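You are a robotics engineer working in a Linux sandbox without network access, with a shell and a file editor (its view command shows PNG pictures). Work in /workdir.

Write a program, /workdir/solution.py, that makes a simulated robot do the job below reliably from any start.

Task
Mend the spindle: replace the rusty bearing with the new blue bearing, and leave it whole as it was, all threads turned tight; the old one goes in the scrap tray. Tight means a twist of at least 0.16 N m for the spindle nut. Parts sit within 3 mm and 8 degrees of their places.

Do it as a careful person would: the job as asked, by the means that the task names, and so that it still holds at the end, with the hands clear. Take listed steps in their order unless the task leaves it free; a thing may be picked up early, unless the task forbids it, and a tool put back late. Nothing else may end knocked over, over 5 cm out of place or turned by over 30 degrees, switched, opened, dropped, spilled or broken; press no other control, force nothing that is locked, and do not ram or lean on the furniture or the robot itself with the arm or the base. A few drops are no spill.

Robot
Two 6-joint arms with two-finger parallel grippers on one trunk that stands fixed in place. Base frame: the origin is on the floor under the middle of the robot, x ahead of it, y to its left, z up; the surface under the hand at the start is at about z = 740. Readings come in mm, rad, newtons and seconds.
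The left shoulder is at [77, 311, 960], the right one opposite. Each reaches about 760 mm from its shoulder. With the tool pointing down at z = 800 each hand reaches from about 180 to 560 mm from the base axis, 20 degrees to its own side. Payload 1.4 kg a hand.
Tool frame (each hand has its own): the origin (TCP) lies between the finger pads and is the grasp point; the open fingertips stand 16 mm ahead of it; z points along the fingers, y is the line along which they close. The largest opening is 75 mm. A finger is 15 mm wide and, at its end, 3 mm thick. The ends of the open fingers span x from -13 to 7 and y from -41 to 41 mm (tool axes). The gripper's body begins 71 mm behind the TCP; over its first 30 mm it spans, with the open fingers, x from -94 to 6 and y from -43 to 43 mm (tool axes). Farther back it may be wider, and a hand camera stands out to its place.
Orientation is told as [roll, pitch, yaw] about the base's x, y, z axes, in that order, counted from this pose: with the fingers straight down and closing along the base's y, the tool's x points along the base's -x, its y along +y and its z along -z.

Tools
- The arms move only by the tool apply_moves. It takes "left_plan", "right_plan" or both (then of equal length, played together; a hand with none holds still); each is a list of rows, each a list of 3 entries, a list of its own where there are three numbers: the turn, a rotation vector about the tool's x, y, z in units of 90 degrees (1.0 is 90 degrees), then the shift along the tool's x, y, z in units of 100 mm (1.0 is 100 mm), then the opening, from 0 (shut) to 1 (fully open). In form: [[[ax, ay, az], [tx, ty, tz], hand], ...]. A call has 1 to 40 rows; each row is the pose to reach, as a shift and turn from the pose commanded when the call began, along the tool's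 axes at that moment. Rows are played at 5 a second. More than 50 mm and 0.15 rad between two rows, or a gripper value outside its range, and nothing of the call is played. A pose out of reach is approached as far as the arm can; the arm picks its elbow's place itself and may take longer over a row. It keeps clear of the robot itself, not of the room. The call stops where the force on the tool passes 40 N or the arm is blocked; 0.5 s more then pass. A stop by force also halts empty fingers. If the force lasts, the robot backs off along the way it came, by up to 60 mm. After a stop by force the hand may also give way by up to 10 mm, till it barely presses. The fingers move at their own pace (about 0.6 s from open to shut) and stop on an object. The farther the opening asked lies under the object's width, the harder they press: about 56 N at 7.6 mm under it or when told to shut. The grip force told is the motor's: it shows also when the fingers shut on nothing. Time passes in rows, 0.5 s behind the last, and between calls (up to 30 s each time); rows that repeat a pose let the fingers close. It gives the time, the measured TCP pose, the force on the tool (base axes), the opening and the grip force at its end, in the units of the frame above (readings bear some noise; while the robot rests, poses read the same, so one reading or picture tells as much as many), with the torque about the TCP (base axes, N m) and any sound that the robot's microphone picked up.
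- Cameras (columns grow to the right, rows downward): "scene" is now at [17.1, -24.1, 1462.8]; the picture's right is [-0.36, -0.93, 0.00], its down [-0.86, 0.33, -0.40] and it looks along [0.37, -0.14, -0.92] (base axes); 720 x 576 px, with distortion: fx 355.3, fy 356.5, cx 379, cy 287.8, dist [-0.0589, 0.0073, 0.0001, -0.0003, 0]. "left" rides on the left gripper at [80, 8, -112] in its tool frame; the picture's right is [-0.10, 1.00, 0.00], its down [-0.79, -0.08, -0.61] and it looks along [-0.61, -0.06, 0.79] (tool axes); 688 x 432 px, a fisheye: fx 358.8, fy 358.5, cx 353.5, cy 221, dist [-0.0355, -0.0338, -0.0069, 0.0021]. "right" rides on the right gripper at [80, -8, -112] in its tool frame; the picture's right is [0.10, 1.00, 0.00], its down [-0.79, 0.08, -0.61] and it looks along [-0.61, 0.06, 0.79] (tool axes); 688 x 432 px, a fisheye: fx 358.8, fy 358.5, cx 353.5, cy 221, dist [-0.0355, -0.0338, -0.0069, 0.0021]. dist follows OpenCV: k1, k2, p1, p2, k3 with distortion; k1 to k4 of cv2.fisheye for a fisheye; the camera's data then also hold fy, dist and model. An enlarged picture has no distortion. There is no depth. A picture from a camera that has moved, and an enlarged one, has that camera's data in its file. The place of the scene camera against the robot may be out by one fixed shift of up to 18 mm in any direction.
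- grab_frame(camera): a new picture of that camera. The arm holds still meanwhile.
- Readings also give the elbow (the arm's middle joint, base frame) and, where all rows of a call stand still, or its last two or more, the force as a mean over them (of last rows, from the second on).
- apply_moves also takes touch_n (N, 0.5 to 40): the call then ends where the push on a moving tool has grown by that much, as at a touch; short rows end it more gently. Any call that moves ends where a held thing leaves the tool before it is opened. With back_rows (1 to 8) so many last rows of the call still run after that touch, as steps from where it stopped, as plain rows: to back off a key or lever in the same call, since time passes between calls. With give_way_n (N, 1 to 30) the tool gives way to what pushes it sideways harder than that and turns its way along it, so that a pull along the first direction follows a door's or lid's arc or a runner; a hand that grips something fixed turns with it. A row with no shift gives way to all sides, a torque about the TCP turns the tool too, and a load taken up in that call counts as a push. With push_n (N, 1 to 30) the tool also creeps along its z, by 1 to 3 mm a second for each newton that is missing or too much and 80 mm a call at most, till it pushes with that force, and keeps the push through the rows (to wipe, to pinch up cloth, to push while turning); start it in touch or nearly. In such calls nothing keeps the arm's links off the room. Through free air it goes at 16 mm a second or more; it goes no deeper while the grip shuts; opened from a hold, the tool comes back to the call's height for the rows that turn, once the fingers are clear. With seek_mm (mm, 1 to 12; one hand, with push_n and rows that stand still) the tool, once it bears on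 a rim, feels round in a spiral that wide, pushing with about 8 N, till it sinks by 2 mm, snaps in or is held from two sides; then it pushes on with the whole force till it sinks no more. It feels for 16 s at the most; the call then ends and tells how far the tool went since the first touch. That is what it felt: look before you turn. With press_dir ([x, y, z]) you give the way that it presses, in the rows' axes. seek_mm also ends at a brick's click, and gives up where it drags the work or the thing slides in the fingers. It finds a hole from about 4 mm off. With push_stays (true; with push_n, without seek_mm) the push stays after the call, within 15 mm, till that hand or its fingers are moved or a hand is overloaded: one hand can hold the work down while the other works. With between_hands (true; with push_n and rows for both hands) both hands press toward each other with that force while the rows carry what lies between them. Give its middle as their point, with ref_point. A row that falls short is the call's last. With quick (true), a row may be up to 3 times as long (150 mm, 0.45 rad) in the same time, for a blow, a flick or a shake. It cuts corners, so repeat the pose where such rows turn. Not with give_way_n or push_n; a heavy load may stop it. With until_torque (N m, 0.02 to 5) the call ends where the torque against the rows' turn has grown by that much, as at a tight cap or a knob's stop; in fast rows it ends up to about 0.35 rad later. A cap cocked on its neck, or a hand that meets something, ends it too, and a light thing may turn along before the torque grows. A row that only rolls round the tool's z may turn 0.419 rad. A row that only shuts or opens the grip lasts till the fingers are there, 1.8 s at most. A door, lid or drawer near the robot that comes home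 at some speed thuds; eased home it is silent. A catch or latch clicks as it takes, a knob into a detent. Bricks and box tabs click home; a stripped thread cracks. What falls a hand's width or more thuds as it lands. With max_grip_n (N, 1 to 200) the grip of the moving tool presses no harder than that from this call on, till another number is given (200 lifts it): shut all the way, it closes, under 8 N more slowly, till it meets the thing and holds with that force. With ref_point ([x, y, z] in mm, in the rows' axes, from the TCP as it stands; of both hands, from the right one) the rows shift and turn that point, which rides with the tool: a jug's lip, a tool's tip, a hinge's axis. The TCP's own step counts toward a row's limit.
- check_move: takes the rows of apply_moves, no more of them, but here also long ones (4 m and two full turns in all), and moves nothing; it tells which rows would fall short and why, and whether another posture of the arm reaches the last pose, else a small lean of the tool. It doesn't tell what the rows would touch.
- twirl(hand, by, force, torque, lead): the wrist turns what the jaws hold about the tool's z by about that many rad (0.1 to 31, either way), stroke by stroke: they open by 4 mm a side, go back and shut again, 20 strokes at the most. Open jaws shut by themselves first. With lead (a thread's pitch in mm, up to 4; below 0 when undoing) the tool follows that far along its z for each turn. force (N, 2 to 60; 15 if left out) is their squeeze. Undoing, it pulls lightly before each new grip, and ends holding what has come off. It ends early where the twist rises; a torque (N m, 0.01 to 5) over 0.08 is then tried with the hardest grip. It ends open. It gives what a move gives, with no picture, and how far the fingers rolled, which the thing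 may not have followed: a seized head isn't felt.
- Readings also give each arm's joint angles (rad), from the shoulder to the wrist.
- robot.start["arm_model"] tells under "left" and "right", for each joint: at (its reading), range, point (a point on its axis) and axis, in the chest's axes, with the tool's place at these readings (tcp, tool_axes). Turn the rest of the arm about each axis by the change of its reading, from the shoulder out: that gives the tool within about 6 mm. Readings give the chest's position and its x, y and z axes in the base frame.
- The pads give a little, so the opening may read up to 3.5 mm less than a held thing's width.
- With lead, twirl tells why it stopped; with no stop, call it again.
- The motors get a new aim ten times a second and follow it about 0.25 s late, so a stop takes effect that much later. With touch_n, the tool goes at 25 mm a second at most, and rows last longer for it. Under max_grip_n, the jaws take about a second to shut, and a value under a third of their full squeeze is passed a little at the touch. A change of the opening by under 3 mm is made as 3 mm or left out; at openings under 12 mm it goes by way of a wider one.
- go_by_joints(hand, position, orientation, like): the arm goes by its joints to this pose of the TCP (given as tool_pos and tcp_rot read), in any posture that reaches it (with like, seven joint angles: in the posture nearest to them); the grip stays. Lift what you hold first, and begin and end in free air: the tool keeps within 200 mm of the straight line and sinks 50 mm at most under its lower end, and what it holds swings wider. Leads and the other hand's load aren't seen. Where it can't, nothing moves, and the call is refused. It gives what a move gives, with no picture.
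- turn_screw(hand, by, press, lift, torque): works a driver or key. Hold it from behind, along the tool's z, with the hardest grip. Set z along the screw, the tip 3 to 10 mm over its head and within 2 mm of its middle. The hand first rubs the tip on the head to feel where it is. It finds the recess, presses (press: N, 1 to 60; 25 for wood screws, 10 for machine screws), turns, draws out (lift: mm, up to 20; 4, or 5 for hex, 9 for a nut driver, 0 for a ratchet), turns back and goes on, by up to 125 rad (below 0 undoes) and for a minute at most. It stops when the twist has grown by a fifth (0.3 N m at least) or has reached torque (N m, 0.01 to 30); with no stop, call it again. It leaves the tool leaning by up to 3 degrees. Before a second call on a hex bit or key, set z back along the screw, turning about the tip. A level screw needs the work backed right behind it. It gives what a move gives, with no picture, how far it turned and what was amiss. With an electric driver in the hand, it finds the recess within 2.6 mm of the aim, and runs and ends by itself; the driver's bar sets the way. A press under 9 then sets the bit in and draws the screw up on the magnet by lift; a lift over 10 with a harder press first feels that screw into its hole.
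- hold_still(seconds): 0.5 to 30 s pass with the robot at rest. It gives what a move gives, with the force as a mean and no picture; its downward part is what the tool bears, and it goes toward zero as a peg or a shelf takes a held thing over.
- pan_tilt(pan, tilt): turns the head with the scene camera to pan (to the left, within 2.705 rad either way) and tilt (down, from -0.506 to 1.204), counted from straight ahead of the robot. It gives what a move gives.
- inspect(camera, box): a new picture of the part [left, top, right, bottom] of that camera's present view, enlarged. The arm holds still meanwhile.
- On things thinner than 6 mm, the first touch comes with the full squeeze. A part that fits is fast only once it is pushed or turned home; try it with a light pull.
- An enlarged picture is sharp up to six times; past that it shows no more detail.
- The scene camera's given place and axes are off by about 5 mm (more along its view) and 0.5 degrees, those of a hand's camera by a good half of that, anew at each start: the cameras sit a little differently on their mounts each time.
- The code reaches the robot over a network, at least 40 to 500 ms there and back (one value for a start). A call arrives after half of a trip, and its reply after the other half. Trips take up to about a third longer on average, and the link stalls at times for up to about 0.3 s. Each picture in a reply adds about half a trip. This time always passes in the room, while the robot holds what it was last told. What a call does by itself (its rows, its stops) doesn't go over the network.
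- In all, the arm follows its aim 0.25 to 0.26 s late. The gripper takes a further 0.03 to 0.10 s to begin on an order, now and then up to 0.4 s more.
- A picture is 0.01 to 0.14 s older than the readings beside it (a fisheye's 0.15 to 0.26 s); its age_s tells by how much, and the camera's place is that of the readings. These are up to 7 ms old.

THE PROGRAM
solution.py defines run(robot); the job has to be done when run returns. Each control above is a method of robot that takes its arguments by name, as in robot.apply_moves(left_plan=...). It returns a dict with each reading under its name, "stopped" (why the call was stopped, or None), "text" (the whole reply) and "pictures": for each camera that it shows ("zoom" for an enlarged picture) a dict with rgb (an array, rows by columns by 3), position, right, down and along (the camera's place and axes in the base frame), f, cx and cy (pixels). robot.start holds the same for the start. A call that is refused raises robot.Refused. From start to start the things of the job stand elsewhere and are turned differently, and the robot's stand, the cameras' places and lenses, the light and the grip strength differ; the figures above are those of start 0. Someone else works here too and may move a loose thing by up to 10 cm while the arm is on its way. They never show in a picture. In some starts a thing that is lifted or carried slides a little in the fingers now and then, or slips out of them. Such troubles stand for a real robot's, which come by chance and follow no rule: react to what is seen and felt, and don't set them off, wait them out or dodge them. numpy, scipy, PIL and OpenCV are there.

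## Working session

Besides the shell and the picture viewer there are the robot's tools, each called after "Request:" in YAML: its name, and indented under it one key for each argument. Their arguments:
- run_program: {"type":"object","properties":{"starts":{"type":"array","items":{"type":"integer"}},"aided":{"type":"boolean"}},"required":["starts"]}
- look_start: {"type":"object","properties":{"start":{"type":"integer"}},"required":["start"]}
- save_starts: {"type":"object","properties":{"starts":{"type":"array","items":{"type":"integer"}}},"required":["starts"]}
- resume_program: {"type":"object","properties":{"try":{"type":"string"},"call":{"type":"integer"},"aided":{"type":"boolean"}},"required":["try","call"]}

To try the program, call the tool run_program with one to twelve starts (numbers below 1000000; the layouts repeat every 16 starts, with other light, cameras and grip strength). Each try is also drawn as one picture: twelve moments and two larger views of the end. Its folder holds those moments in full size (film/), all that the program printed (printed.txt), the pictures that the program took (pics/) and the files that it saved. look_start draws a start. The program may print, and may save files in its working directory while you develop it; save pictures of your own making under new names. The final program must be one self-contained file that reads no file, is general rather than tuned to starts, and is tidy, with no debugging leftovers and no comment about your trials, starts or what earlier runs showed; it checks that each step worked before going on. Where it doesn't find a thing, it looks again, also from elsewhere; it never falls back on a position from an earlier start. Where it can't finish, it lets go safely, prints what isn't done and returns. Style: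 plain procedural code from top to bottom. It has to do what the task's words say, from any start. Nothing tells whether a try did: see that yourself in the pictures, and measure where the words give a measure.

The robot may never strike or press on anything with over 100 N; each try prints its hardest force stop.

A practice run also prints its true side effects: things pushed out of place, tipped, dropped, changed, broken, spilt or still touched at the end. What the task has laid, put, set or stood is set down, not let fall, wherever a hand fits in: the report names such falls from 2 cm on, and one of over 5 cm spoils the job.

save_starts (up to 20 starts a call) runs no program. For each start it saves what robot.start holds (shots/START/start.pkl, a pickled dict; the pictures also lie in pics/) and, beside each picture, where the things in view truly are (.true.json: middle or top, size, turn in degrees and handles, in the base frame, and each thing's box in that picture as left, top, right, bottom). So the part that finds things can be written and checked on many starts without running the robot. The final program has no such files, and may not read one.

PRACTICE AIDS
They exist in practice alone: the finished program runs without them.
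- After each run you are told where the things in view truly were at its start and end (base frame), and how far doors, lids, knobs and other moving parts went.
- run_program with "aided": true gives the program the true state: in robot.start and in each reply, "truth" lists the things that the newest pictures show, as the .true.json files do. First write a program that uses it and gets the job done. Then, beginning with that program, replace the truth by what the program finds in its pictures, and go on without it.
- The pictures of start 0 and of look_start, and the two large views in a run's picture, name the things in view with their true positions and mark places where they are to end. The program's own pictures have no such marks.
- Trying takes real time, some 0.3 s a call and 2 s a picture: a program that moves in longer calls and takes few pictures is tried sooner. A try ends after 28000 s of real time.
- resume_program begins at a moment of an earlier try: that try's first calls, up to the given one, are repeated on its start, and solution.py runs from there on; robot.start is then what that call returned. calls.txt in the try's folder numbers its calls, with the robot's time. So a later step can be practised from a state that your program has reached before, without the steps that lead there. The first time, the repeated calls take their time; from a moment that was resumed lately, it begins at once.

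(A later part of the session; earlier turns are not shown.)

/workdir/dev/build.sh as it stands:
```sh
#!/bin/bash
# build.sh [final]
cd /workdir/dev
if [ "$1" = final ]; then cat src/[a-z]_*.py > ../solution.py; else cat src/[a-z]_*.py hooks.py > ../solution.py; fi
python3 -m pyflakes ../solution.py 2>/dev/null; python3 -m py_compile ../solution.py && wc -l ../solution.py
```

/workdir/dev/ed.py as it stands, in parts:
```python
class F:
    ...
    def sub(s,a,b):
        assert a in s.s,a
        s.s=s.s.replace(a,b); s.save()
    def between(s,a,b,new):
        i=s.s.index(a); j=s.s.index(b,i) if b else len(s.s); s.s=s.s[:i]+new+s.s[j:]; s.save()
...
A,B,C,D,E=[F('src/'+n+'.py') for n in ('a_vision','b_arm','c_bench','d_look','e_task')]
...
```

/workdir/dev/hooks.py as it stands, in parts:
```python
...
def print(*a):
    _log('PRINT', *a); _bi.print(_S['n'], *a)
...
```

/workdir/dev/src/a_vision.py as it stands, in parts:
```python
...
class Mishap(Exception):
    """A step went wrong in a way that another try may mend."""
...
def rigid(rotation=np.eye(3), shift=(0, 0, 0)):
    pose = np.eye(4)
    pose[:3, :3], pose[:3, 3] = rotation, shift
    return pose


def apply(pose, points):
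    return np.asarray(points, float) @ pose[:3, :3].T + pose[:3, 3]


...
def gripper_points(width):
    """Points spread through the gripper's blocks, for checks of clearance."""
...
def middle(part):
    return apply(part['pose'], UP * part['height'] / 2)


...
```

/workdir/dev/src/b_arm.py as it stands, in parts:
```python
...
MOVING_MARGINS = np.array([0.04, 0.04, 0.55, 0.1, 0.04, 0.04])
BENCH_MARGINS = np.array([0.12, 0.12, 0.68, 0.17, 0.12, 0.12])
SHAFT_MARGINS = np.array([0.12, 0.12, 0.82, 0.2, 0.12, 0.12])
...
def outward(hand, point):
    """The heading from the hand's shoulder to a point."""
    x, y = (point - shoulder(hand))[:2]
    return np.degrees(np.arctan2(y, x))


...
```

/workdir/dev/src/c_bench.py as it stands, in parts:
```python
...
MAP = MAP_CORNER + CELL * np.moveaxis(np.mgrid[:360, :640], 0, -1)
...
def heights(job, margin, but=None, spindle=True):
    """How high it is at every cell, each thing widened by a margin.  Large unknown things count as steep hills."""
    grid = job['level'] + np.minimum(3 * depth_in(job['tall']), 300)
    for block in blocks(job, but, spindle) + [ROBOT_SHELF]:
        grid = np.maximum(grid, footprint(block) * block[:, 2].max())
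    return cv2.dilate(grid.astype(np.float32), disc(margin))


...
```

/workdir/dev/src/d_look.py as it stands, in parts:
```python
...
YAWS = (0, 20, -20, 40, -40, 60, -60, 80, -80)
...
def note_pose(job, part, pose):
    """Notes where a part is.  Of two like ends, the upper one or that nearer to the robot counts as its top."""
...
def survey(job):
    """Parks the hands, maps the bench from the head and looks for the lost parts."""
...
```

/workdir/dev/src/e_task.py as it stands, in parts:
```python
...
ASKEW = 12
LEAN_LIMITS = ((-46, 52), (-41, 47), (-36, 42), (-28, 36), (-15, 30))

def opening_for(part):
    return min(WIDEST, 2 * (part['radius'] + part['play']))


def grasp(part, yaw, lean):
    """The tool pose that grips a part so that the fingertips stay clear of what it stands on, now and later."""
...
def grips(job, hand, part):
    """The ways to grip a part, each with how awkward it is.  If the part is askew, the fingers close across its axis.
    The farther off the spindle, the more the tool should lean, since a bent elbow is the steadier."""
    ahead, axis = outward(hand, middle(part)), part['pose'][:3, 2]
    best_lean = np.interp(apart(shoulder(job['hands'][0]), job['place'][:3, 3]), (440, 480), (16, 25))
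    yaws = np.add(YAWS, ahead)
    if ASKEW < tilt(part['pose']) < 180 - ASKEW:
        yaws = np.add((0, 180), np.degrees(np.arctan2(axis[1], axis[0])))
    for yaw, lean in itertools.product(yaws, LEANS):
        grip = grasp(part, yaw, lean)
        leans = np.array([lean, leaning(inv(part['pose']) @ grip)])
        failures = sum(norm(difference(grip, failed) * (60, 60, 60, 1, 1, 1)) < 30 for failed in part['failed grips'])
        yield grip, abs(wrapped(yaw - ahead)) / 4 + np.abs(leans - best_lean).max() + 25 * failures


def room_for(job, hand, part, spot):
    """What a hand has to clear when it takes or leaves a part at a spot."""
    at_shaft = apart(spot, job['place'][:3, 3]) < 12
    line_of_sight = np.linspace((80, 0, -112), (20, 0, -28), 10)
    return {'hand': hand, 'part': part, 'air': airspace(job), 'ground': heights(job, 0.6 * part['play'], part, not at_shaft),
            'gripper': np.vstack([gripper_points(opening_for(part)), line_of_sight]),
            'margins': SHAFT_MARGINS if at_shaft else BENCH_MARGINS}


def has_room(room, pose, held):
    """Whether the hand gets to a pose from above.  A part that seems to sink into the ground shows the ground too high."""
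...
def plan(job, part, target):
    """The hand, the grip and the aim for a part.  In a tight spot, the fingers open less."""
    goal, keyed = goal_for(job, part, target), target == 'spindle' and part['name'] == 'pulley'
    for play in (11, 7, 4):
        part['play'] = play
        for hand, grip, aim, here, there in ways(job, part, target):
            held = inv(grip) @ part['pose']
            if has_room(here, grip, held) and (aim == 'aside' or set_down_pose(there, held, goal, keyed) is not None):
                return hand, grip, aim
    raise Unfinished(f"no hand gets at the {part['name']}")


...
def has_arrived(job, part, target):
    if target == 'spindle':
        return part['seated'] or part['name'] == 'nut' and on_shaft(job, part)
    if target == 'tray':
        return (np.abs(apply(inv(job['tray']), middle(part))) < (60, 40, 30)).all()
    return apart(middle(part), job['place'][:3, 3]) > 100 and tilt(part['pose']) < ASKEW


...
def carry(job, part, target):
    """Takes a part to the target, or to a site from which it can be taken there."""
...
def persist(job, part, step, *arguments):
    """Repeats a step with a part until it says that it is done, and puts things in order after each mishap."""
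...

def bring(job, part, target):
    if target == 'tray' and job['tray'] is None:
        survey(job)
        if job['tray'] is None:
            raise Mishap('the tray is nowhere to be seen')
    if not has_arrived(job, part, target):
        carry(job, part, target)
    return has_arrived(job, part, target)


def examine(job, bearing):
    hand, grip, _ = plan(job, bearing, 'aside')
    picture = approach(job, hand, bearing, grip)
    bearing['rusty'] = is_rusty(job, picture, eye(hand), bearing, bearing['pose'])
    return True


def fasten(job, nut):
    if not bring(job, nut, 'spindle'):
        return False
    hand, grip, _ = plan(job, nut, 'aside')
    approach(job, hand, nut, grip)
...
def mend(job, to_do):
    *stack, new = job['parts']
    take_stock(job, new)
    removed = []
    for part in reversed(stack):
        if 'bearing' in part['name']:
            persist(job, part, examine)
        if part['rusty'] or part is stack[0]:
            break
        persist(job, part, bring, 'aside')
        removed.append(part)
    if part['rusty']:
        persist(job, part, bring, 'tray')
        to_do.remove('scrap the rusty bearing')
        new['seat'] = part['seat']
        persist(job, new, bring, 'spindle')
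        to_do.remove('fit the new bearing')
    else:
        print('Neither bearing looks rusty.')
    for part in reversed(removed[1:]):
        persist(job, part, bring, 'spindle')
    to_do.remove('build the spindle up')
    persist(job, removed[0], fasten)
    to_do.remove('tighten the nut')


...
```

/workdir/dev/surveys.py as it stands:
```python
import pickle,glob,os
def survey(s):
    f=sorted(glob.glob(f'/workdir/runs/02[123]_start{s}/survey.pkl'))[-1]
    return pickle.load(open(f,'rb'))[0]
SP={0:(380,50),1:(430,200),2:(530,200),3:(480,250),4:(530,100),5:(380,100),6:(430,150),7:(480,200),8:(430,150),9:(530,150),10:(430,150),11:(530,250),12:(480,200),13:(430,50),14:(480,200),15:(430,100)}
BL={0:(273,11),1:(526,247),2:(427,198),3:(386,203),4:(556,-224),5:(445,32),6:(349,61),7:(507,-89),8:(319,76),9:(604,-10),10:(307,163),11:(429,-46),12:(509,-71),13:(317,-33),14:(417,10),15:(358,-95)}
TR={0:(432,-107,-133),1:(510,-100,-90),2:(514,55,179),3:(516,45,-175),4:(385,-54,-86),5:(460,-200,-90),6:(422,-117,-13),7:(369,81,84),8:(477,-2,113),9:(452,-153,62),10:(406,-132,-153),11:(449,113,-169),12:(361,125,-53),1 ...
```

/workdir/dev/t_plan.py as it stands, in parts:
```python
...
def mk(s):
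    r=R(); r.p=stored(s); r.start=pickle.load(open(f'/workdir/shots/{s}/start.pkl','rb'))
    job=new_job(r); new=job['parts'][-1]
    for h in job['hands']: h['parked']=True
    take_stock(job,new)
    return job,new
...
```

```bash
cd /workdir/dev; cat t_near.py; sed -n 1,60p t_plan.py; cat ed.py
```

```text
# upright parts at random spots near the spindle: which can't be reached?
import sys
from t_plan import *
rng=np.random.default_rng(int(sys.argv[1]))
for s in map(int,sys.argv[1:]):
    job,new=mk(s); c=job['place'][:3,3]; P=job['parts']
    for idx in (5,4,3,2,1,0):
        p=P[idx]; bad=[]; n=0; plays=[]
        p['seated']=False; p['lost']=False
        hs=heights(job,0,p)
        for k in range(7):
            while True:
                a,r=rng.uniform(0,6.3),rng.uniform(35,110); spot=c+(r*np.cos(a),r*np.sin(a),0)
                cells=hs[norm(MAP-spot[:2],axis=2)<p['radius']]
                if np.ptp(cells)<1 and cells.max()<c[2]+13: break
            spot[2]=cells.max(); note_pose(job,p,rigid(shift=spot))
            try: plan(job,p,'aside'); plays.append(p['play'])
            except Unfinished: bad.append((spot-c).round().tolist())
        print(s,p['name'],plays,bad); p['lost']=True
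import sys,time,glob,pickle
exec(''.join(open(f).read() for f in sorted(glob.glob('/workdir/dev/src/[a-z]_*.py'))))
from surveys import survey as stored, SP, BL, TR
np.set_printoptions(precision=0,suppress=True,linewidth=170)
class R:
    def inspect(self,camera,box):
        c=np.array([(box[0]+box[2])/2,(box[1]+box[3])/2])
        for i,b in ((4,(240,200,480,392)),(2,(60,120,420,408)),(3,(300,120,660,408))):
            if b[0]+35<c[0]<b[2]-35 and b[1]+35<c[1]<b[3]-35: return {'pictures':{'zoom':self.p[i]}}
        return {'pictures':{'zoom':self.p[1]}}
    def grab_frame(self,camera): return {'pictures':{'scene':self.p[0]}}
    def pan_tilt(self,**k): pass
def eul(T): return Rotation.from_matrix(T[:3,:3]@DOWN).as_euler('xyz',degrees=True)
def mk(s):
    r=R(); r.p=stored(s); r.start=pickle.load(open(f'/workdir/shots/{s}/start.pkl','rb'))
    job=new_job(r); new=job['parts'][-1]
    for h in job['hands']: h['parked']=True
    take_stock(job,new)
    return job,new
if __name__=='__main__':
  for s in map(int,sys.argv[1:]):
    t=time.time(); job,new=mk(s); L=job['hands'][0]
    print('==',s,'new',None if new['lost'] else middle(new)[:2]-BL[s],'strokes',plan_strokes(job,L,job['parts'][5]),'views',[viewpoint(job,h,job['place'][:3,3]+60*UP) is not None for h in job['hands']])
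    if new['lost']: new['pose']=rigid(shift=(*BL[s],job['level'])); new['lost']=False
    out=[]
    def do(p,target):
        for k in range(3):
            h,g,aim=plan(job,p,target); h['part']=p; h['held']=inv(g)@p['pose']; p['seated']=False
            if aim=='aside': q=plan_site(job,h,target!='aside'); p['pose']=q@h['held']; p['laid aside']=True
            else: p['pose']=goal_for(job,p,target)
            h['part']=None
            out.append(f"{p['name'][:3]}:{h['side'][0]}{wrapped(heading(g)-outward(h,g[:3,3])):.0f}/{-eul(g)[1]:.0f}>"+(str(p['pose'][:2,3]) if aim=='aside' else aim[0]))
            if aim==target: return
    try:
        for p in job['parts'][5:0:-1]: do(p,'aside')
        do(job['parts'][0],'tray'); new['seat']=42
        for p in [new]+job['parts'][1:6]: do(p,'spindle')
    except Unfinished as e: out.append(str(e))
    print('  ',' '.join(out),round(time.time()-t))
class F:
    def __init__(s,name): s.p='/workdir/dev/'+name; s.s=open(s.p).read()
    def sub(s,a,b):
        assert a in s.s,a
        s.s=s.s.replace(a,b); s.save()
    def between(s,a,b,new):
        i=s.s.index(a); j=s.s.index(b,i) if b else len(s.s); s.s=s.s[:i]+new+s.s[j:]; s.save()
    def save(s): open(s.p,'w').write(s.s)
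A,B,C,D,E=[F('src/'+n+'.py') for n in ('a_vision','b_arm','c_bench','d_look','e_task')]
H=F('hooks.py')
```

```bash
cd /workdir/dev; cat > t_near2.py <<'E'
# for unreachable upright spots near the spindle: which relaxation helps?
import sys
import t_plan
from t_plan import *
rng=np.random.default_rng(int(sys.argv[1]))
def tryit(job,p,yaws,margins,leans=range(-40,50,5),play=(7,4)):
    for pl in play:
        p['play']=pl
        for hand in job['hands']:
            room=room_for(job,hand,p,middle(p)); room['margins']=margins
            ahead=outward(hand,middle(p))
            for y in yaws:
                for l in leans:
                    g=grasp(p,ahead+y,l)
                    if has_room(room,g,inv(g)@p['pose']): return (hand['side'][0],y,l,pl)
W=(100,-100,120,-120,140,-140,160,-160,180)
Y10=(10,-10,30,-30,50,-50,70,-70,90,-90)
for s in map(int,sys.argv[1:]):
    job,new=mk(s); c=job['place'][:3,3]; P=job['parts']
    for idx in (5,4,3,2,1,0):
        p=P[idx]
        p['seated']=False; p['lost']=False
        hs=heights(job,0,p)
        for k in range(5):
            while True:
                a,r=rng.uniform(0,6.3),rng.uniform(35,110); spot=c+(r*np.cos(a),r*np.sin(a),0)
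                cells=hs[norm(MAP-spot[:2],axis=2)<p['radius']]
                if np.ptp(cells)<1 and cells.max()<c[2]+13: break
            spot[2]=cells.max(); note_pose(job,p,rigid(shift=spot))
            try: plan(job,p,'aside')
            except Unfinished:
                print(s,p['name'],(spot-c).round(),'wide',tryit(job,p,W,BENCH_MARGINS),'fine',tryit(job,p,Y10,BENCH_MARGINS),'margins',tryit(job,p,YAWS+Y10+W,MOVING_MARGINS),flush=True)
        p['lost']=True
E
(timeout 550 python3 t_near2.py 2 7 10 > /tmp/n1.txt &  timeout 550 python3 t_near2.py 9 14 0 > /tmp/n2.txt; wait); cat /tmp/n1.txt /tmp/n2.txt
```

```text
2 nut [ 85. -16.   0.] wide None fine None margins None
2 pulley [ 73. -58.   0.] wide None fine None margins None
2 pulley [ 79. -57.   0.] wide None fine None margins None
2 upper bearing [ 80. -11.   0.] wide None fine None margins ('l', 40, 25, 4)
2 upper bearing [ 80. -12.   0.] wide None fine None margins None
7 nut [22. 41. 11.] wide ('l', 100, -40, 4) fine ('l', 90, -35, 7) margins ('l', 80, -20, 7)
7 nut [-66. -12.   0.] wide None fine None margins ('l', 0, 40, 4)
7 spacer [56. 19.  0.] wide ('l', 120, -40, 7) fine None margins ('l', 120, -40, 7)
9 nut [67. 11.  0.] wide None fine None margins None
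9 nut [97.  3.  0.] wide None fine None margins None
9 pulley [93. -8.  0.] wide None fine None margins None
9 pulley [109.  -7.   0.] wide None fine None margins None
9 housing [ 84. -37.   0.] wide None fine None margins ('l', 30, 30, 7)
14 nut [25. 37. 11.] wide None fine ('l', 90, -35, 4) margins ('l', 80, -20, 7)
0 spacer [-65.  19.  -0.] wide ('l', -120, -20, 7) fine ('l', 90, 40, 4) margins ('l', -120, -20, 7)
0 lower bearing [63. 26. -0.] wide None fine ('l', 10, 0, 4) margins ('l', 10, -5, 4)
```

```bash
cd /workdir/runs; for f in $(grep -l "lower bearing slipped" */log.txt); do echo "== $f"; grep -A14 "lower bearing slipped" $f | grep -v truth | cut -c1-150 | head -12; done 2>/dev/null | head -80; ls | wc -l
```

```text
== 031_start19/log.txt
 192  648.0  PRINT Trying again: the lower bearing slipped out of the fingers
 193  649.8  jaws l [  30.4 -165.3  113.7] [ -0.1 -15.3 -25.1] w74.7 tw-0.02
 193  649.8  seek lower bearing
 193  649.8   survey 
 194  657.6    travel l [-231.1  223.1  284.7] [ 1.5 -4.2 19.6] w74.7 tw-0.03
 196  657.6    is_rusty True -0.19
 196  657.6    recognise lower bearing 0.86 [ 24.7 -87.4  -0.4] tilt 1
 196  657.6    note_pose lower bearing [ 24.7 -87.4  -0.4] tilt 0.6 yaw 0.0 seated False
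 196  657.6  carry lower bearing tray
 196  657.6   plan left [ 22.8 -91.1  19.1] [  0.  -25.   62.5] tray
 197  668.8   travel l [ 22.3 -91.2  80.5] [  0.1 -24.7  62.7] w74.7 tw0.02
 198  670.5   jaws l [ 22.4 -91.2  80.4] [  0.1 -24.7  62.7] w64.3 tw-0.01
== 037_start68/log.txt
 255  767.5  PRINT Trying again: the lower bearing slipped out of the fingers
 256  769.2  jaws l [ -7.6   3.  110.1] [  0.1 -24.6 -22.6] w74.6 tw-0.01
 256  769.2  seek lower bearing
 256  769.2   survey 
 257  776.8    travel l [-286.2  365.6  275.7] [-0.1  0.2 19.8] w74.6 tw-0.05
 259  784.6   travel l [-68.1  28.1 206.7] [ -0.  -14.8 -22.5] w74.6 tw0.02
 260  784.6     fit sight 0.70 shift [-0.9  0.1 -0.1] turn [-0.   0.1 -0.2]
 260  784.6   is_rusty True -0.17
 260  784.6   recognise lower bearing 0.88 [-0.1 -0.3 42. ] tilt 0
 260  784.6   note_pose lower bearing [-0.1 -0.3 42. ] tilt 0.3 yaw 0.1 seated True
 260  784.6  carry lower bearing tray
 260  784.6   plan left [-4.   1.3 61.4] [  0.  -25.  -22.5] tray
150
```

```bash
cd /workdir/runs; python3 - <<'E'
import glob
for f in sorted(glob.glob('0[23]*_start*/log.txt')):
    L=open(f).read().split('\n')
    for i,l in enumerate(L):
        if 'slipped' in l:
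            name=l.split('the ')[1].split(' slipped')[0]
            last=[x for x in L[:i] if ' carry ' in x or ' fasten' in x][-1].split(None,2)[2]
            nxt=next((x for x in L[i:] if 'note_pose '+name in x),'none none none').split(None,2)[2]
            nc=next((x for x in L[i:] if ' carry ' in x),'none none none').split(None,2)[2]
            print(f[:11],'|',last,'|',nxt[10:90],'|',nc)
E
```

```text
025_start1/ | carry spacer aside | spacer [ 0.3 -0.1 54.1] tilt 0.4 yaw -0.4 seated True | carry spacer aside
025_start1/ | carry new bearing spindle | new bearing [98.3 49.  -0.5] tilt 0.5 yaw 0.0 seated False | carry new bearing spindle
026_start13 | carry spacer spindle | spacer [ 85.4 178.1  -0.8] tilt 0.1 yaw 0.0 seated False | carry spacer spindle
026_start14 | carry new bearing spindle | new bearing [ 0.3 -0.4 41.7] tilt 0.2 yaw -0.3 seated True | carry spacer spindle
026_start4/ | carry nut aside | nut [  0.    0.2 120.6] tilt 0.2 yaw 0.4 seated False | carry nut aside
026_start7/ | carry upper bearing spindle | upper bearing [ 53.3 147.2  -0.2] tilt 0.6 yaw -0.0 seated False | carry upper bearing spindle
029_start1/ | carry new bearing aside | new bearing [ -4.3 138.   -0.3] tilt 0.4 yaw -0.0 seated False | carry new bearing aside
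030_start0/ | carry housing aside | housing [-16.5  48.6  30.8] tilt 81.7 yaw 0.4 seated False | carry housing aside
030_start13 | carry pulley spindle | pulley [-93.1  81.1  -0.8] tilt 0.1 yaw 152.4 seated False | carry pulley spindle
031_start19 | carry lower bearing tray | lower bearing [ 24.7 -87.4  -0.4] tilt 0.6 yaw 0.0 seated False | carry lower bearing tray
031_start19 | carry new bearing spindle | new bearing [-92.2 -51.4  -0.7] tilt 0.4 yaw -0.0 seated False | carry new bearing spindle
031_start23 | carry new bearing spindle | new bearing [  20.7 -293.9   -0.7] tilt 0.6 yaw -0.0 seated False | carry new bearing spindle
032_start31 | carry spacer spindle | spacer [ 51.1 200.   -0.8] tilt 0.1 yaw -0.0 seated False | carry spacer spindle
032_start36 | carry pulley aside | pulley [-0.4  0.3 90.1] tilt 0.1 yaw -1.1 seated True | carry pulley aside
032_start43 | carry new bearing spindle | new bearing [ -47.  -125.7    8.2] tilt 18.6 yaw 1.9 seated False | carry new bearing spindle
034_start44 | carry pulley aside | pulley [-14.4 151.4  22.6] tilt 179.6 yaw 123.8 seated False | carry pulley aside
034_start44 | carry pulley spindle | pulley [  0.1 107.1  24.6] tilt 90.2 yaw -141.2 seated False | carry pulley spindle
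034_start68 | carry nut aside | nut [-72.4   4.    0.6] tilt 0.4 yaw 0.0 seated False | carry nut aside
037_start68 | carry lower bearing tray | lower bearing [-0.1 -0.3 42. ] tilt 0.3 yaw 0.1 seated True | carry lower bearing tray
037_start68 | carry new bearing spindle | new bearing [ -30.8 -123.1   -0.1] tilt 0.4 yaw 0.0 seated False | carry new bearing spindle
037_start82 | carry nut aside | nut [-97.1  81.3   0.2] tilt 0.1 yaw -0.0 seated False | carry pulley aside
037_start89 | carry housing spindle | housing [-106.3  143.     0.6] tilt 1.0 yaw -0.0 seated False | carry housing spindle
```

```bash
cd /workdir/runs; ls 026_start14 037_start68; cat 026_start14/printed.txt | tail -5; grep -B8 "new bearing slipped" 026_start14/log.txt | cut -c1-170; tail -3 037_start68/calls.txt
```

```text
026_start14:
calls.txt
film
film.png
log.txt
pics
printed.txt
solution.py

037_start68:
calls.txt
film
film.png
log.txt
pics
printed.txt
solution.py
256 Trying again: the new bearing slipped out of the fingers
483 The spindle is mended.
calls 483 clock 1582.7 real 1415 cpu 78
 253  806.9          truth blue bearing (479.0, 200.0, 847.0) 32.0 1
 253  806.9    play False l [ -4.2   1.3 124.9] [ -0.1 -14.7 -14. ] w40.7 tw0.06 foot [ -0.6   0.3 106.5] tilt 0.1 yaw 25.6
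 254  810.7          truth blue bearing (479.0, 200.0, 836.0) 32.0 0
 254  810.7    play False l [ -4.3   0.2 113.2] [ -0.  -14.7 -14.3] w40.7 tw-0.02 foot [-0.7 -0.8 94.8] tilt 0.1 yaw 25.3
 255  814.4          truth blue bearing (480.0, 200.0, 824.0) 32.0 0
 255  814.4    play False l [ -3.1   0.4 101.8] [ -0.  -14.9 -14.5] w40.7 tw-0.05 foot [ 0.5 -0.7 83.4] tilt 0.2 yaw 25.2
 256  815.8    STOP stopped in row 4 (left hand): the held thing left the tool; the commanded pose is now the measured one
 256  815.8          truth blue bearing (480.0, 200.0, 788.0) 33.0 0
 256  815.8  PRINT Trying again: the new bearing slipped out of the fingers
622 1955.2 s apply_moves
623 1955.3 s inspect
624 1963.6 s apply_moves
```

```bash
cd /workdir/dev; cp -r src src_037; cat > /tmp/e.py <<'E'
from ed import *
E.sub("""LEAN_LIMITS = (""","""GRIP_YAWS = np.arange(-120, 130, 10)
PLAYS = (11, 7, 4)
LEAN_LIMITS = (""")
E.sub("yaws = np.add(YAWS, ahead)","yaws = GRIP_YAWS + ahead")
E.sub("""    line_of_sight = np.linspace((80, 0, -112), (20, 0, -28), 10)
""","""    line_of_sight = np.linspace((80, 0, -112), (20, 0, -28), 10)
    margins = SHAFT_MARGINS if at_shaft else MOVING_MARGINS if part['play'] == PLAYS[-1] else BENCH_MARGINS
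""")
E.sub("""            'gripper': np.vstack([gripper_points(opening_for(part)), line_of_sight]),
            'margins': SHAFT_MARGINS if at_shaft else BENCH_MARGINS}""","""            'gripper': np.vstack([gripper_points(opening_for(part)), line_of_sight]), 'margins': margins}""")
E.sub('''In a tight spot, the fingers open less."""''','''In a tight spot, the fingers open less and the joints go farther."""''')
E.sub("for play in (11, 7, 4):","for play in PLAYS:")
E.sub("""    if target == 'tray':
        return (np.abs(apply(inv(job['tray']), middle(part))) < (60, 40, 30)).all()
""","""    if target == 'tray':
        return (np.abs(apply(inv(job['tray']), middle(part))) < (60, 40, 30)).all()
""")
E.between("def bring(","def examine(",'''def bring(job, part, target):
    if not has_arrived(job, part, target):
        carry(job, part, target)
    return has_arrived(job, part, target)


def scrap(job, bearing):
    """Sets the bearing down in the tray.  One that fell into the tray stays as it lies only if no hand gets at it."""
    if job['tray'] is None:
        survey(job)
    if job['tray'] is None:
        raise Mishap('the tray is nowhere to be seen')
    try:
        carry(job, bearing, 'tray')
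    except Unfinished:
        if not has_arrived(job, bearing, 'tray'):
            raise
    return has_arrived(job, bearing, 'tray')


''')
E.sub("persist(job, part, bring, 'tray')","persist(job, part, scrap)")
E
PYTHONPATH=. python3 /tmp/e.py; ./build.sh; (timeout 500 python3 t_plan.py 0 1 2 3 4 5 6 7 > /tmp/p1.txt & timeout 500 python3 t_plan.py 8 9 10 11 12 13 14 15 > /tmp/p2.txt; wait); cat /tmp/p1.txt /tmp/p2.txt | cut -c1-330
```

```text
1712 ../solution.py
== 0 new [-5. -0.] strokes (90, 11) views [True, True]
   nut:l0/15>[362. 172.] pul:l0/15>[436. 168.] hou:l0/15>[486. 100.] upp:l0/15>[378. 244.] spa:l0/15>[456. 248.] low:l0/20>t new:l-10/15>s spa:l0/15>s upp:l0/15>s hou:l0/15>s pul:l0/15>s nut:l0/15>s 12
== 1 new [2. 3.] strokes (90, 11) views [True, True]
   nut:l0/15>[394. 322.] pul:l0/15>[468. 322.] hou:l0/15>[358. 388.] upp:l0/15>[334. 130.] spa:l0/15>[550. 174.] low:l0/15>[400.  84.] low:r0/15>t new:l0/15>s spa:l-30/15>s upp:l0/15>s hou:l0/15>s pul:l0/15>s nut:l0/15>s 21
== 2 new [  8. -11.] strokes (75, 14) views [True, True]
   nut:l0/25>[438. 276.] pul:l0/25>[506. 308.] hou:l0/25>[588. 304.] upp:l0/25>[438. 356.] spa:l0/25>[512. 390.] low:l0/25>t new:l0/25>s spa:l0/25>s upp:l0/25>s hou:l0/25>s pul:l0/25>s nut:l0/25>s 12
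== 3 new [17.  1.] strokes (90, 11) views [True, True]
   nut:l0/15>[402. 334.] pul:l0/15>[468. 370.] hou:l0/15>[552. 368.] upp:l0/15>[402. 422.] spa:l0/15>[406. 124.] low:l0/20>t new:l-20/15>s spa:l0/15>s upp:l0/15>s hou:l0/15>s pul:l0/15>s nut:l10/15>s 12
== 4 new [-2.  4.] strokes (60, 26) views [True, True]
   nut:l0/25>[492. 220.] pul:l0/25>[430. 176.] hou:l0/25>[566. 220.] upp:l0/25>[430. 264.] spa:l0/25>[508. 292.] low:l0/25>t new:r0/25>[496. -16.] new:l0/25>s spa:l0/25>s upp:l0/25>s hou:l0/25>s pul:l0/25>s nut:l0/25>s 19
== 5 new [-7. -4.] strokes (90, 11) views [True, True]
   nut:l0/15>[368. 218.] pul:l0/15>[442. 210.] hou:l0/15>[384. 290.] upp:l0/15>[344. -22.] spa:l0/15>[374. 374.] low:l0/15>[276.  22.] low:r0/15>t new:l20/15>s spa:l0/15>s upp:l0/15>s hou:l0/15>s pul:l10/15>s nut:l0/15>s 22
== 6 new [ 2. -3.] strokes (90, 11) views [True, True]
   nut:l0/15>[400. 264.] pul:l0/15>[474. 264.] hou:l0/15>[378. 336.] upp:l0/15>[538. 210.] spa:l0/15>[554. 130.] low:l0/25>t new:l-0/15>s spa:l-20/15>s upp:l0/15>s hou:l0/15>s pul:l0/15>s nut:l0/15>s 14
== 7 new [-5.  3.] strokes (90, 11) views [True, True]
   nut:l0/15>[378. 286.] pul:l0/15>[444. 322.] hou:l0/15>[378. 374.] upp:l0/15>[526. 334.] spa:l0/15>[482.  82.] low:l0/15>t new:l-0/30>s spa:l0/15>s upp:l-20/15>s hou:l0/15>s pul:l0/15>s nut:l-10/15>s 10
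== 8 new [11.  2.] strokes (90, 11) views [True, True]
   nut:l0/15>[410. 270.] pul:l0/15>[484. 270.] hou:l0/15>[368. 332.] upp:l0/15>[548. 212.] spa:l0/15>[452. 348.] low:l0/15>t new:l-0/15>s spa:l0/15>s upp:l0/15>s hou:l0/15>s pul:l0/15>s nut:l0/15>s 11
== 9 new [-4. -2.] strokes (75, 23) views [True, True]
   nut:l0/25>[428. 228.] pul:l0/25>[494. 266.] hou:l0/25>[576. 266.] upp:l0/25>[426. 314.] spa:l0/25>[428.  72.] low:l0/35>t new:l0/40>s spa:l0/25>s upp:l0/25>s hou:l0/25>s pul:l0/25>s nut:l0/25>s 8
== 10 new [ 3. 12.] strokes (90, 11) views [True, True]
   nut:l0/15>[404. 280.] pul:l0/15>[478. 280.] hou:l0/15>[372. 350.] upp:l0/15>[540. 222.] spa:l0/15>[336.  88.] low:l0/20>t new:l-0/10>s spa:l0/15>s upp:l0/15>s hou:l0/15>s pul:l0/15>s nut:l0/15>s 14
== 11 new [  5. -10.] strokes (75, 11) views [True, True]
   nut:l0/25>[438. 312.] pul:l0/25>[498. 358.] hou:l0/25>[414. 240.] upp:l0/25>[580. 358.] spa:l0/25>[418. 384.] low:l0/25>t new:l-0/25>s spa:l0/25>s upp:l0/25>s hou:l0/25>s pul:l0/25>s nut:l0/25>s 14
== 12 new [10.  9.] strokes (90, 11) views [True, True]
   nut:l0/15>[388. 282.] pul:l0/15>[450. 326.] hou:l0/15>[532. 328.] upp:l0/15>[384. 378.] spa:l0/15>[458. 408.] low:l0/15>t new:l0/30>s spa:l0/15>s upp:l0/15>s hou:l0/15>s pul:l0/15>s nut:l-10/15>s 12
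== 13 new [ 4. -3.] strokes (90, 11) views [True, True]
   nut:l0/20>[406. 166.] pul:l0/20>[336. 122.] hou:l0/20>[480. 166.] upp:l0/20>[358. 224.] spa:l0/20>[542. 104.] low:l0/30>t new:l-0/20>s spa:l0/20>s upp:l0/15>s hou:l0/20>s pul:l0/20>s nut:l10/20>s 12
== 14 new [-6. -5.] strokes (90, 11) views [True, True]
   nut:l0/15>[380. 278.] pul:l0/15>[446. 314.] hou:l0/15>[528. 312.] upp:l0/15>[380. 366.] spa:l0/15>[376. 122.] low:l0/15>[462.  72.] low:r0/20>t new:l-0/15>s spa:l0/15>s upp:l0/15>s hou:l0/15>s pul:l0/15>s nut:l-10/15>s 19
== 15 new [5. 3.] strokes (90, 11) views [True, True]
   nut:l0/15>[400. 220.] pul:l0/15>[474. 222.] hou:l0/15>[384. 292.] upp:l0/15>[314. 128.] spa:l0/15>[324.  50.] low:l0/15>[370. -12.] low:r0/15>t new:l-0/15>s spa:l0/15>s upp:l0/15>s hou:l0/15>s pul:l0/15>s nut:l0/15>s 24
```

```bash
cd /workdir/dev; ./build.sh final; cat > lint.py <<'E'
import ast,re,sys
s=open('/workdir/solution.py').read(); t=ast.parse(s)
names=[n.id for n in ast.walk(t) if isinstance(n,ast.Name) and isinstance(n.ctx,ast.Load)]
top=[n.name for n in t.body if isinstance(n,(ast.FunctionDef,ast.ClassDef))]+[x.id for n in t.body if isinstance(n,ast.Assign) for x in n.targets]
print('unused top',[n for n in top if n not in names], 'dups',[n for n in set(top) if top.count(n)>1])
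for f in t.body:
    if isinstance(f,ast.FunctionDef):
        loads={n.id for n in ast.walk(f) if isinstance(n,ast.Name) and isinstance(n.ctx,ast.Load)}
        stores={n.id for n in ast.walk(f) if isinstance(n,ast.Name) and isinstance(n.ctx,ast.Store)}|{a.arg for a in f.args.args}
        un=stores-loads-{'_'}; sh=stores&set(top)
        if un or sh: print(f.name,'unused',un,'shadows',sh)
        import builtins
        und=loads-stores-set(top)-set(dir(builtins))-{'np','cv2','itertools','inv','norm','ConvexHull','Rotation'}-{a.arg for n in ast.walk(f) if isinstance(n,ast.Lambda) for a in n.args.args}-{n.name for n in ast.walk(f) if isinstance(n,ast.ExceptHandler)}-{'options','arguments','shapes'}
        if und: print(f.name,'undefined',und)
print('long',[(i+1,len(l)) for i,l in enumerate(s.split('\n')) if len(l)>120])
print('nodoc',[f.name for f in t.body if isinstance(f,ast.FunctionDef) and not ast.get_docstring(f) and f.end_lineno-f.lineno>6])
E
python3 lint.py
```

```text
1615 ../solution.py
unused top ['run'] dups []
hidden unused set() shadows {'eye'}
in_sight unused set() shadows {'screens'}
edge_points unused set() shadows {'eye'}
visible_edges unused set() shadows {'screens'}
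search unused set() shadows {'screens'}
refine unused set() shadows {'move', 'screens'}
fit unused set() shadows {'screens', 'eye'}
map_bench unused set() shadows {'eye'}
photo unused set() shadows {'box'}
check_hold unused {'job'} shadows set()
lying_poses unused set() shadows {'ways'}
plan unused set() shadows {'play'}
long [(170, 126), (230, 127), (471, 124), (611, 125), (690, 123), (765, 123), (820, 126), (891, 121), (943, 126), (964, 123), (978, 125), (997, 125), (1002, 123), (1105, 125), (1110, 123), (1120, 121), (1162, 121), (1166, 124), (1287, 121), (1357, 127)]
nodoc ['close_on', 'lay_aside', 'lay_in_tray', 'fasten', 'mend', 'run']
```

```bash
cd /workdir/dev; awk 'length>120 {print NR": "$0}' ../solution.py; grep -n "\beye(" ../solution.py | wc -l; grep -n "screens(" ../solution.py | wc -l
```

```text
170:     return lathe([(21.3, 50), (21.3, 0.35), (26.95, 0.35), (26.95, 54.1), (26.2, 55.1), (17.6, 55.1), (17.6, 50), (21.3, 50)],
230:             'block': cylinder(radius, height), 'reversible': name not in ('housing', 'pulley'), 'play': 11, 'failed grips': [],
471:     """The joints that give a pose, and how far (mm) they fall short.  At the limits, the tool keeps its place and leans."""
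611:     """Lowers the held part through a pose of the tool, in steps that press with a few newtons at most, until it is borne."""
690:     return found + [apply(part['pose'], part['block']) for part in resting(job, but) if spindle or not on_shaft(job, part)]
765:     return job['robot'].inspect(camera='scene', box=[*corner.tolist(), *(corner + size // 5).tolist()])['pictures']['zoom']
820:     follow(job['robot'], hand, line(start, path[0], 10) + path[1:] + line(path[-1], raised(goal, needed[-1]), 12), shake=True)
891:             fingers, share = fit(picture, given, finger_edges(hand['width']), np.eye(4), [0.004] * 3 + [3] * 3, reach=30)
943:     pose, share = fit(picture, hand['mount'], part['body'], hand['held'], [0.03, 0.15, 0.1, 3, 2, 3], gripper, 40, (0, 0, 10))
964:         seen &= in_sight(apply(inv(camera), points + shift), [(body, inv(camera) @ at) for body, at in screens(job, hand)])
978:     ways = [(end, yaw, part['height'] / 2) for end in ends for yaw in range(0, 180, 30 if part['name'] == 'pulley' else 180)]
997:     fits = [fit(picture, camera, part['body'], guess, [0.04, 0.04, 0.3, slack, slack, 4], hiding, reach, apply(guess, waist))
1002:             propped, share = fit(picture, camera, part['body'], guess, [0.3] * 3 + [10] * 3, hiding, 0, apply(pose, waist))
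1105:     return {'hand': hand, 'part': part, 'air': airspace(job), 'ground': heights(job, 0.6 * part['play'], part, not at_shaft),
1110:     """Whether the hand gets to a pose from above.  A part that seems to sink into the ground shows the ground too high."""
1120:     part that stays askew is laid crosswise, where the wrist can lean both ways; a keyed one turns by half turns only."""
1162:     """Sites on the bare bench near the spindle, the best first, within the hand's reach or, if shared, within both's."""
1166:     cost[(depth_in(job['bare'] & (heights(job, 0) < job['level'] + 1)) < spacing) | (from_spindle < 2.1 * spacing)] = np.inf
1287:     """The tool pose that holds the part upright on the shaft's axis, with its foot at a height and the tool at a yaw."""
1357:     follow(job['robot'], hand, line(where(hand), start, 8) + arc(start, centre, yaw - ahead - wrapped(heading(start) - ahead)))
17
8
```

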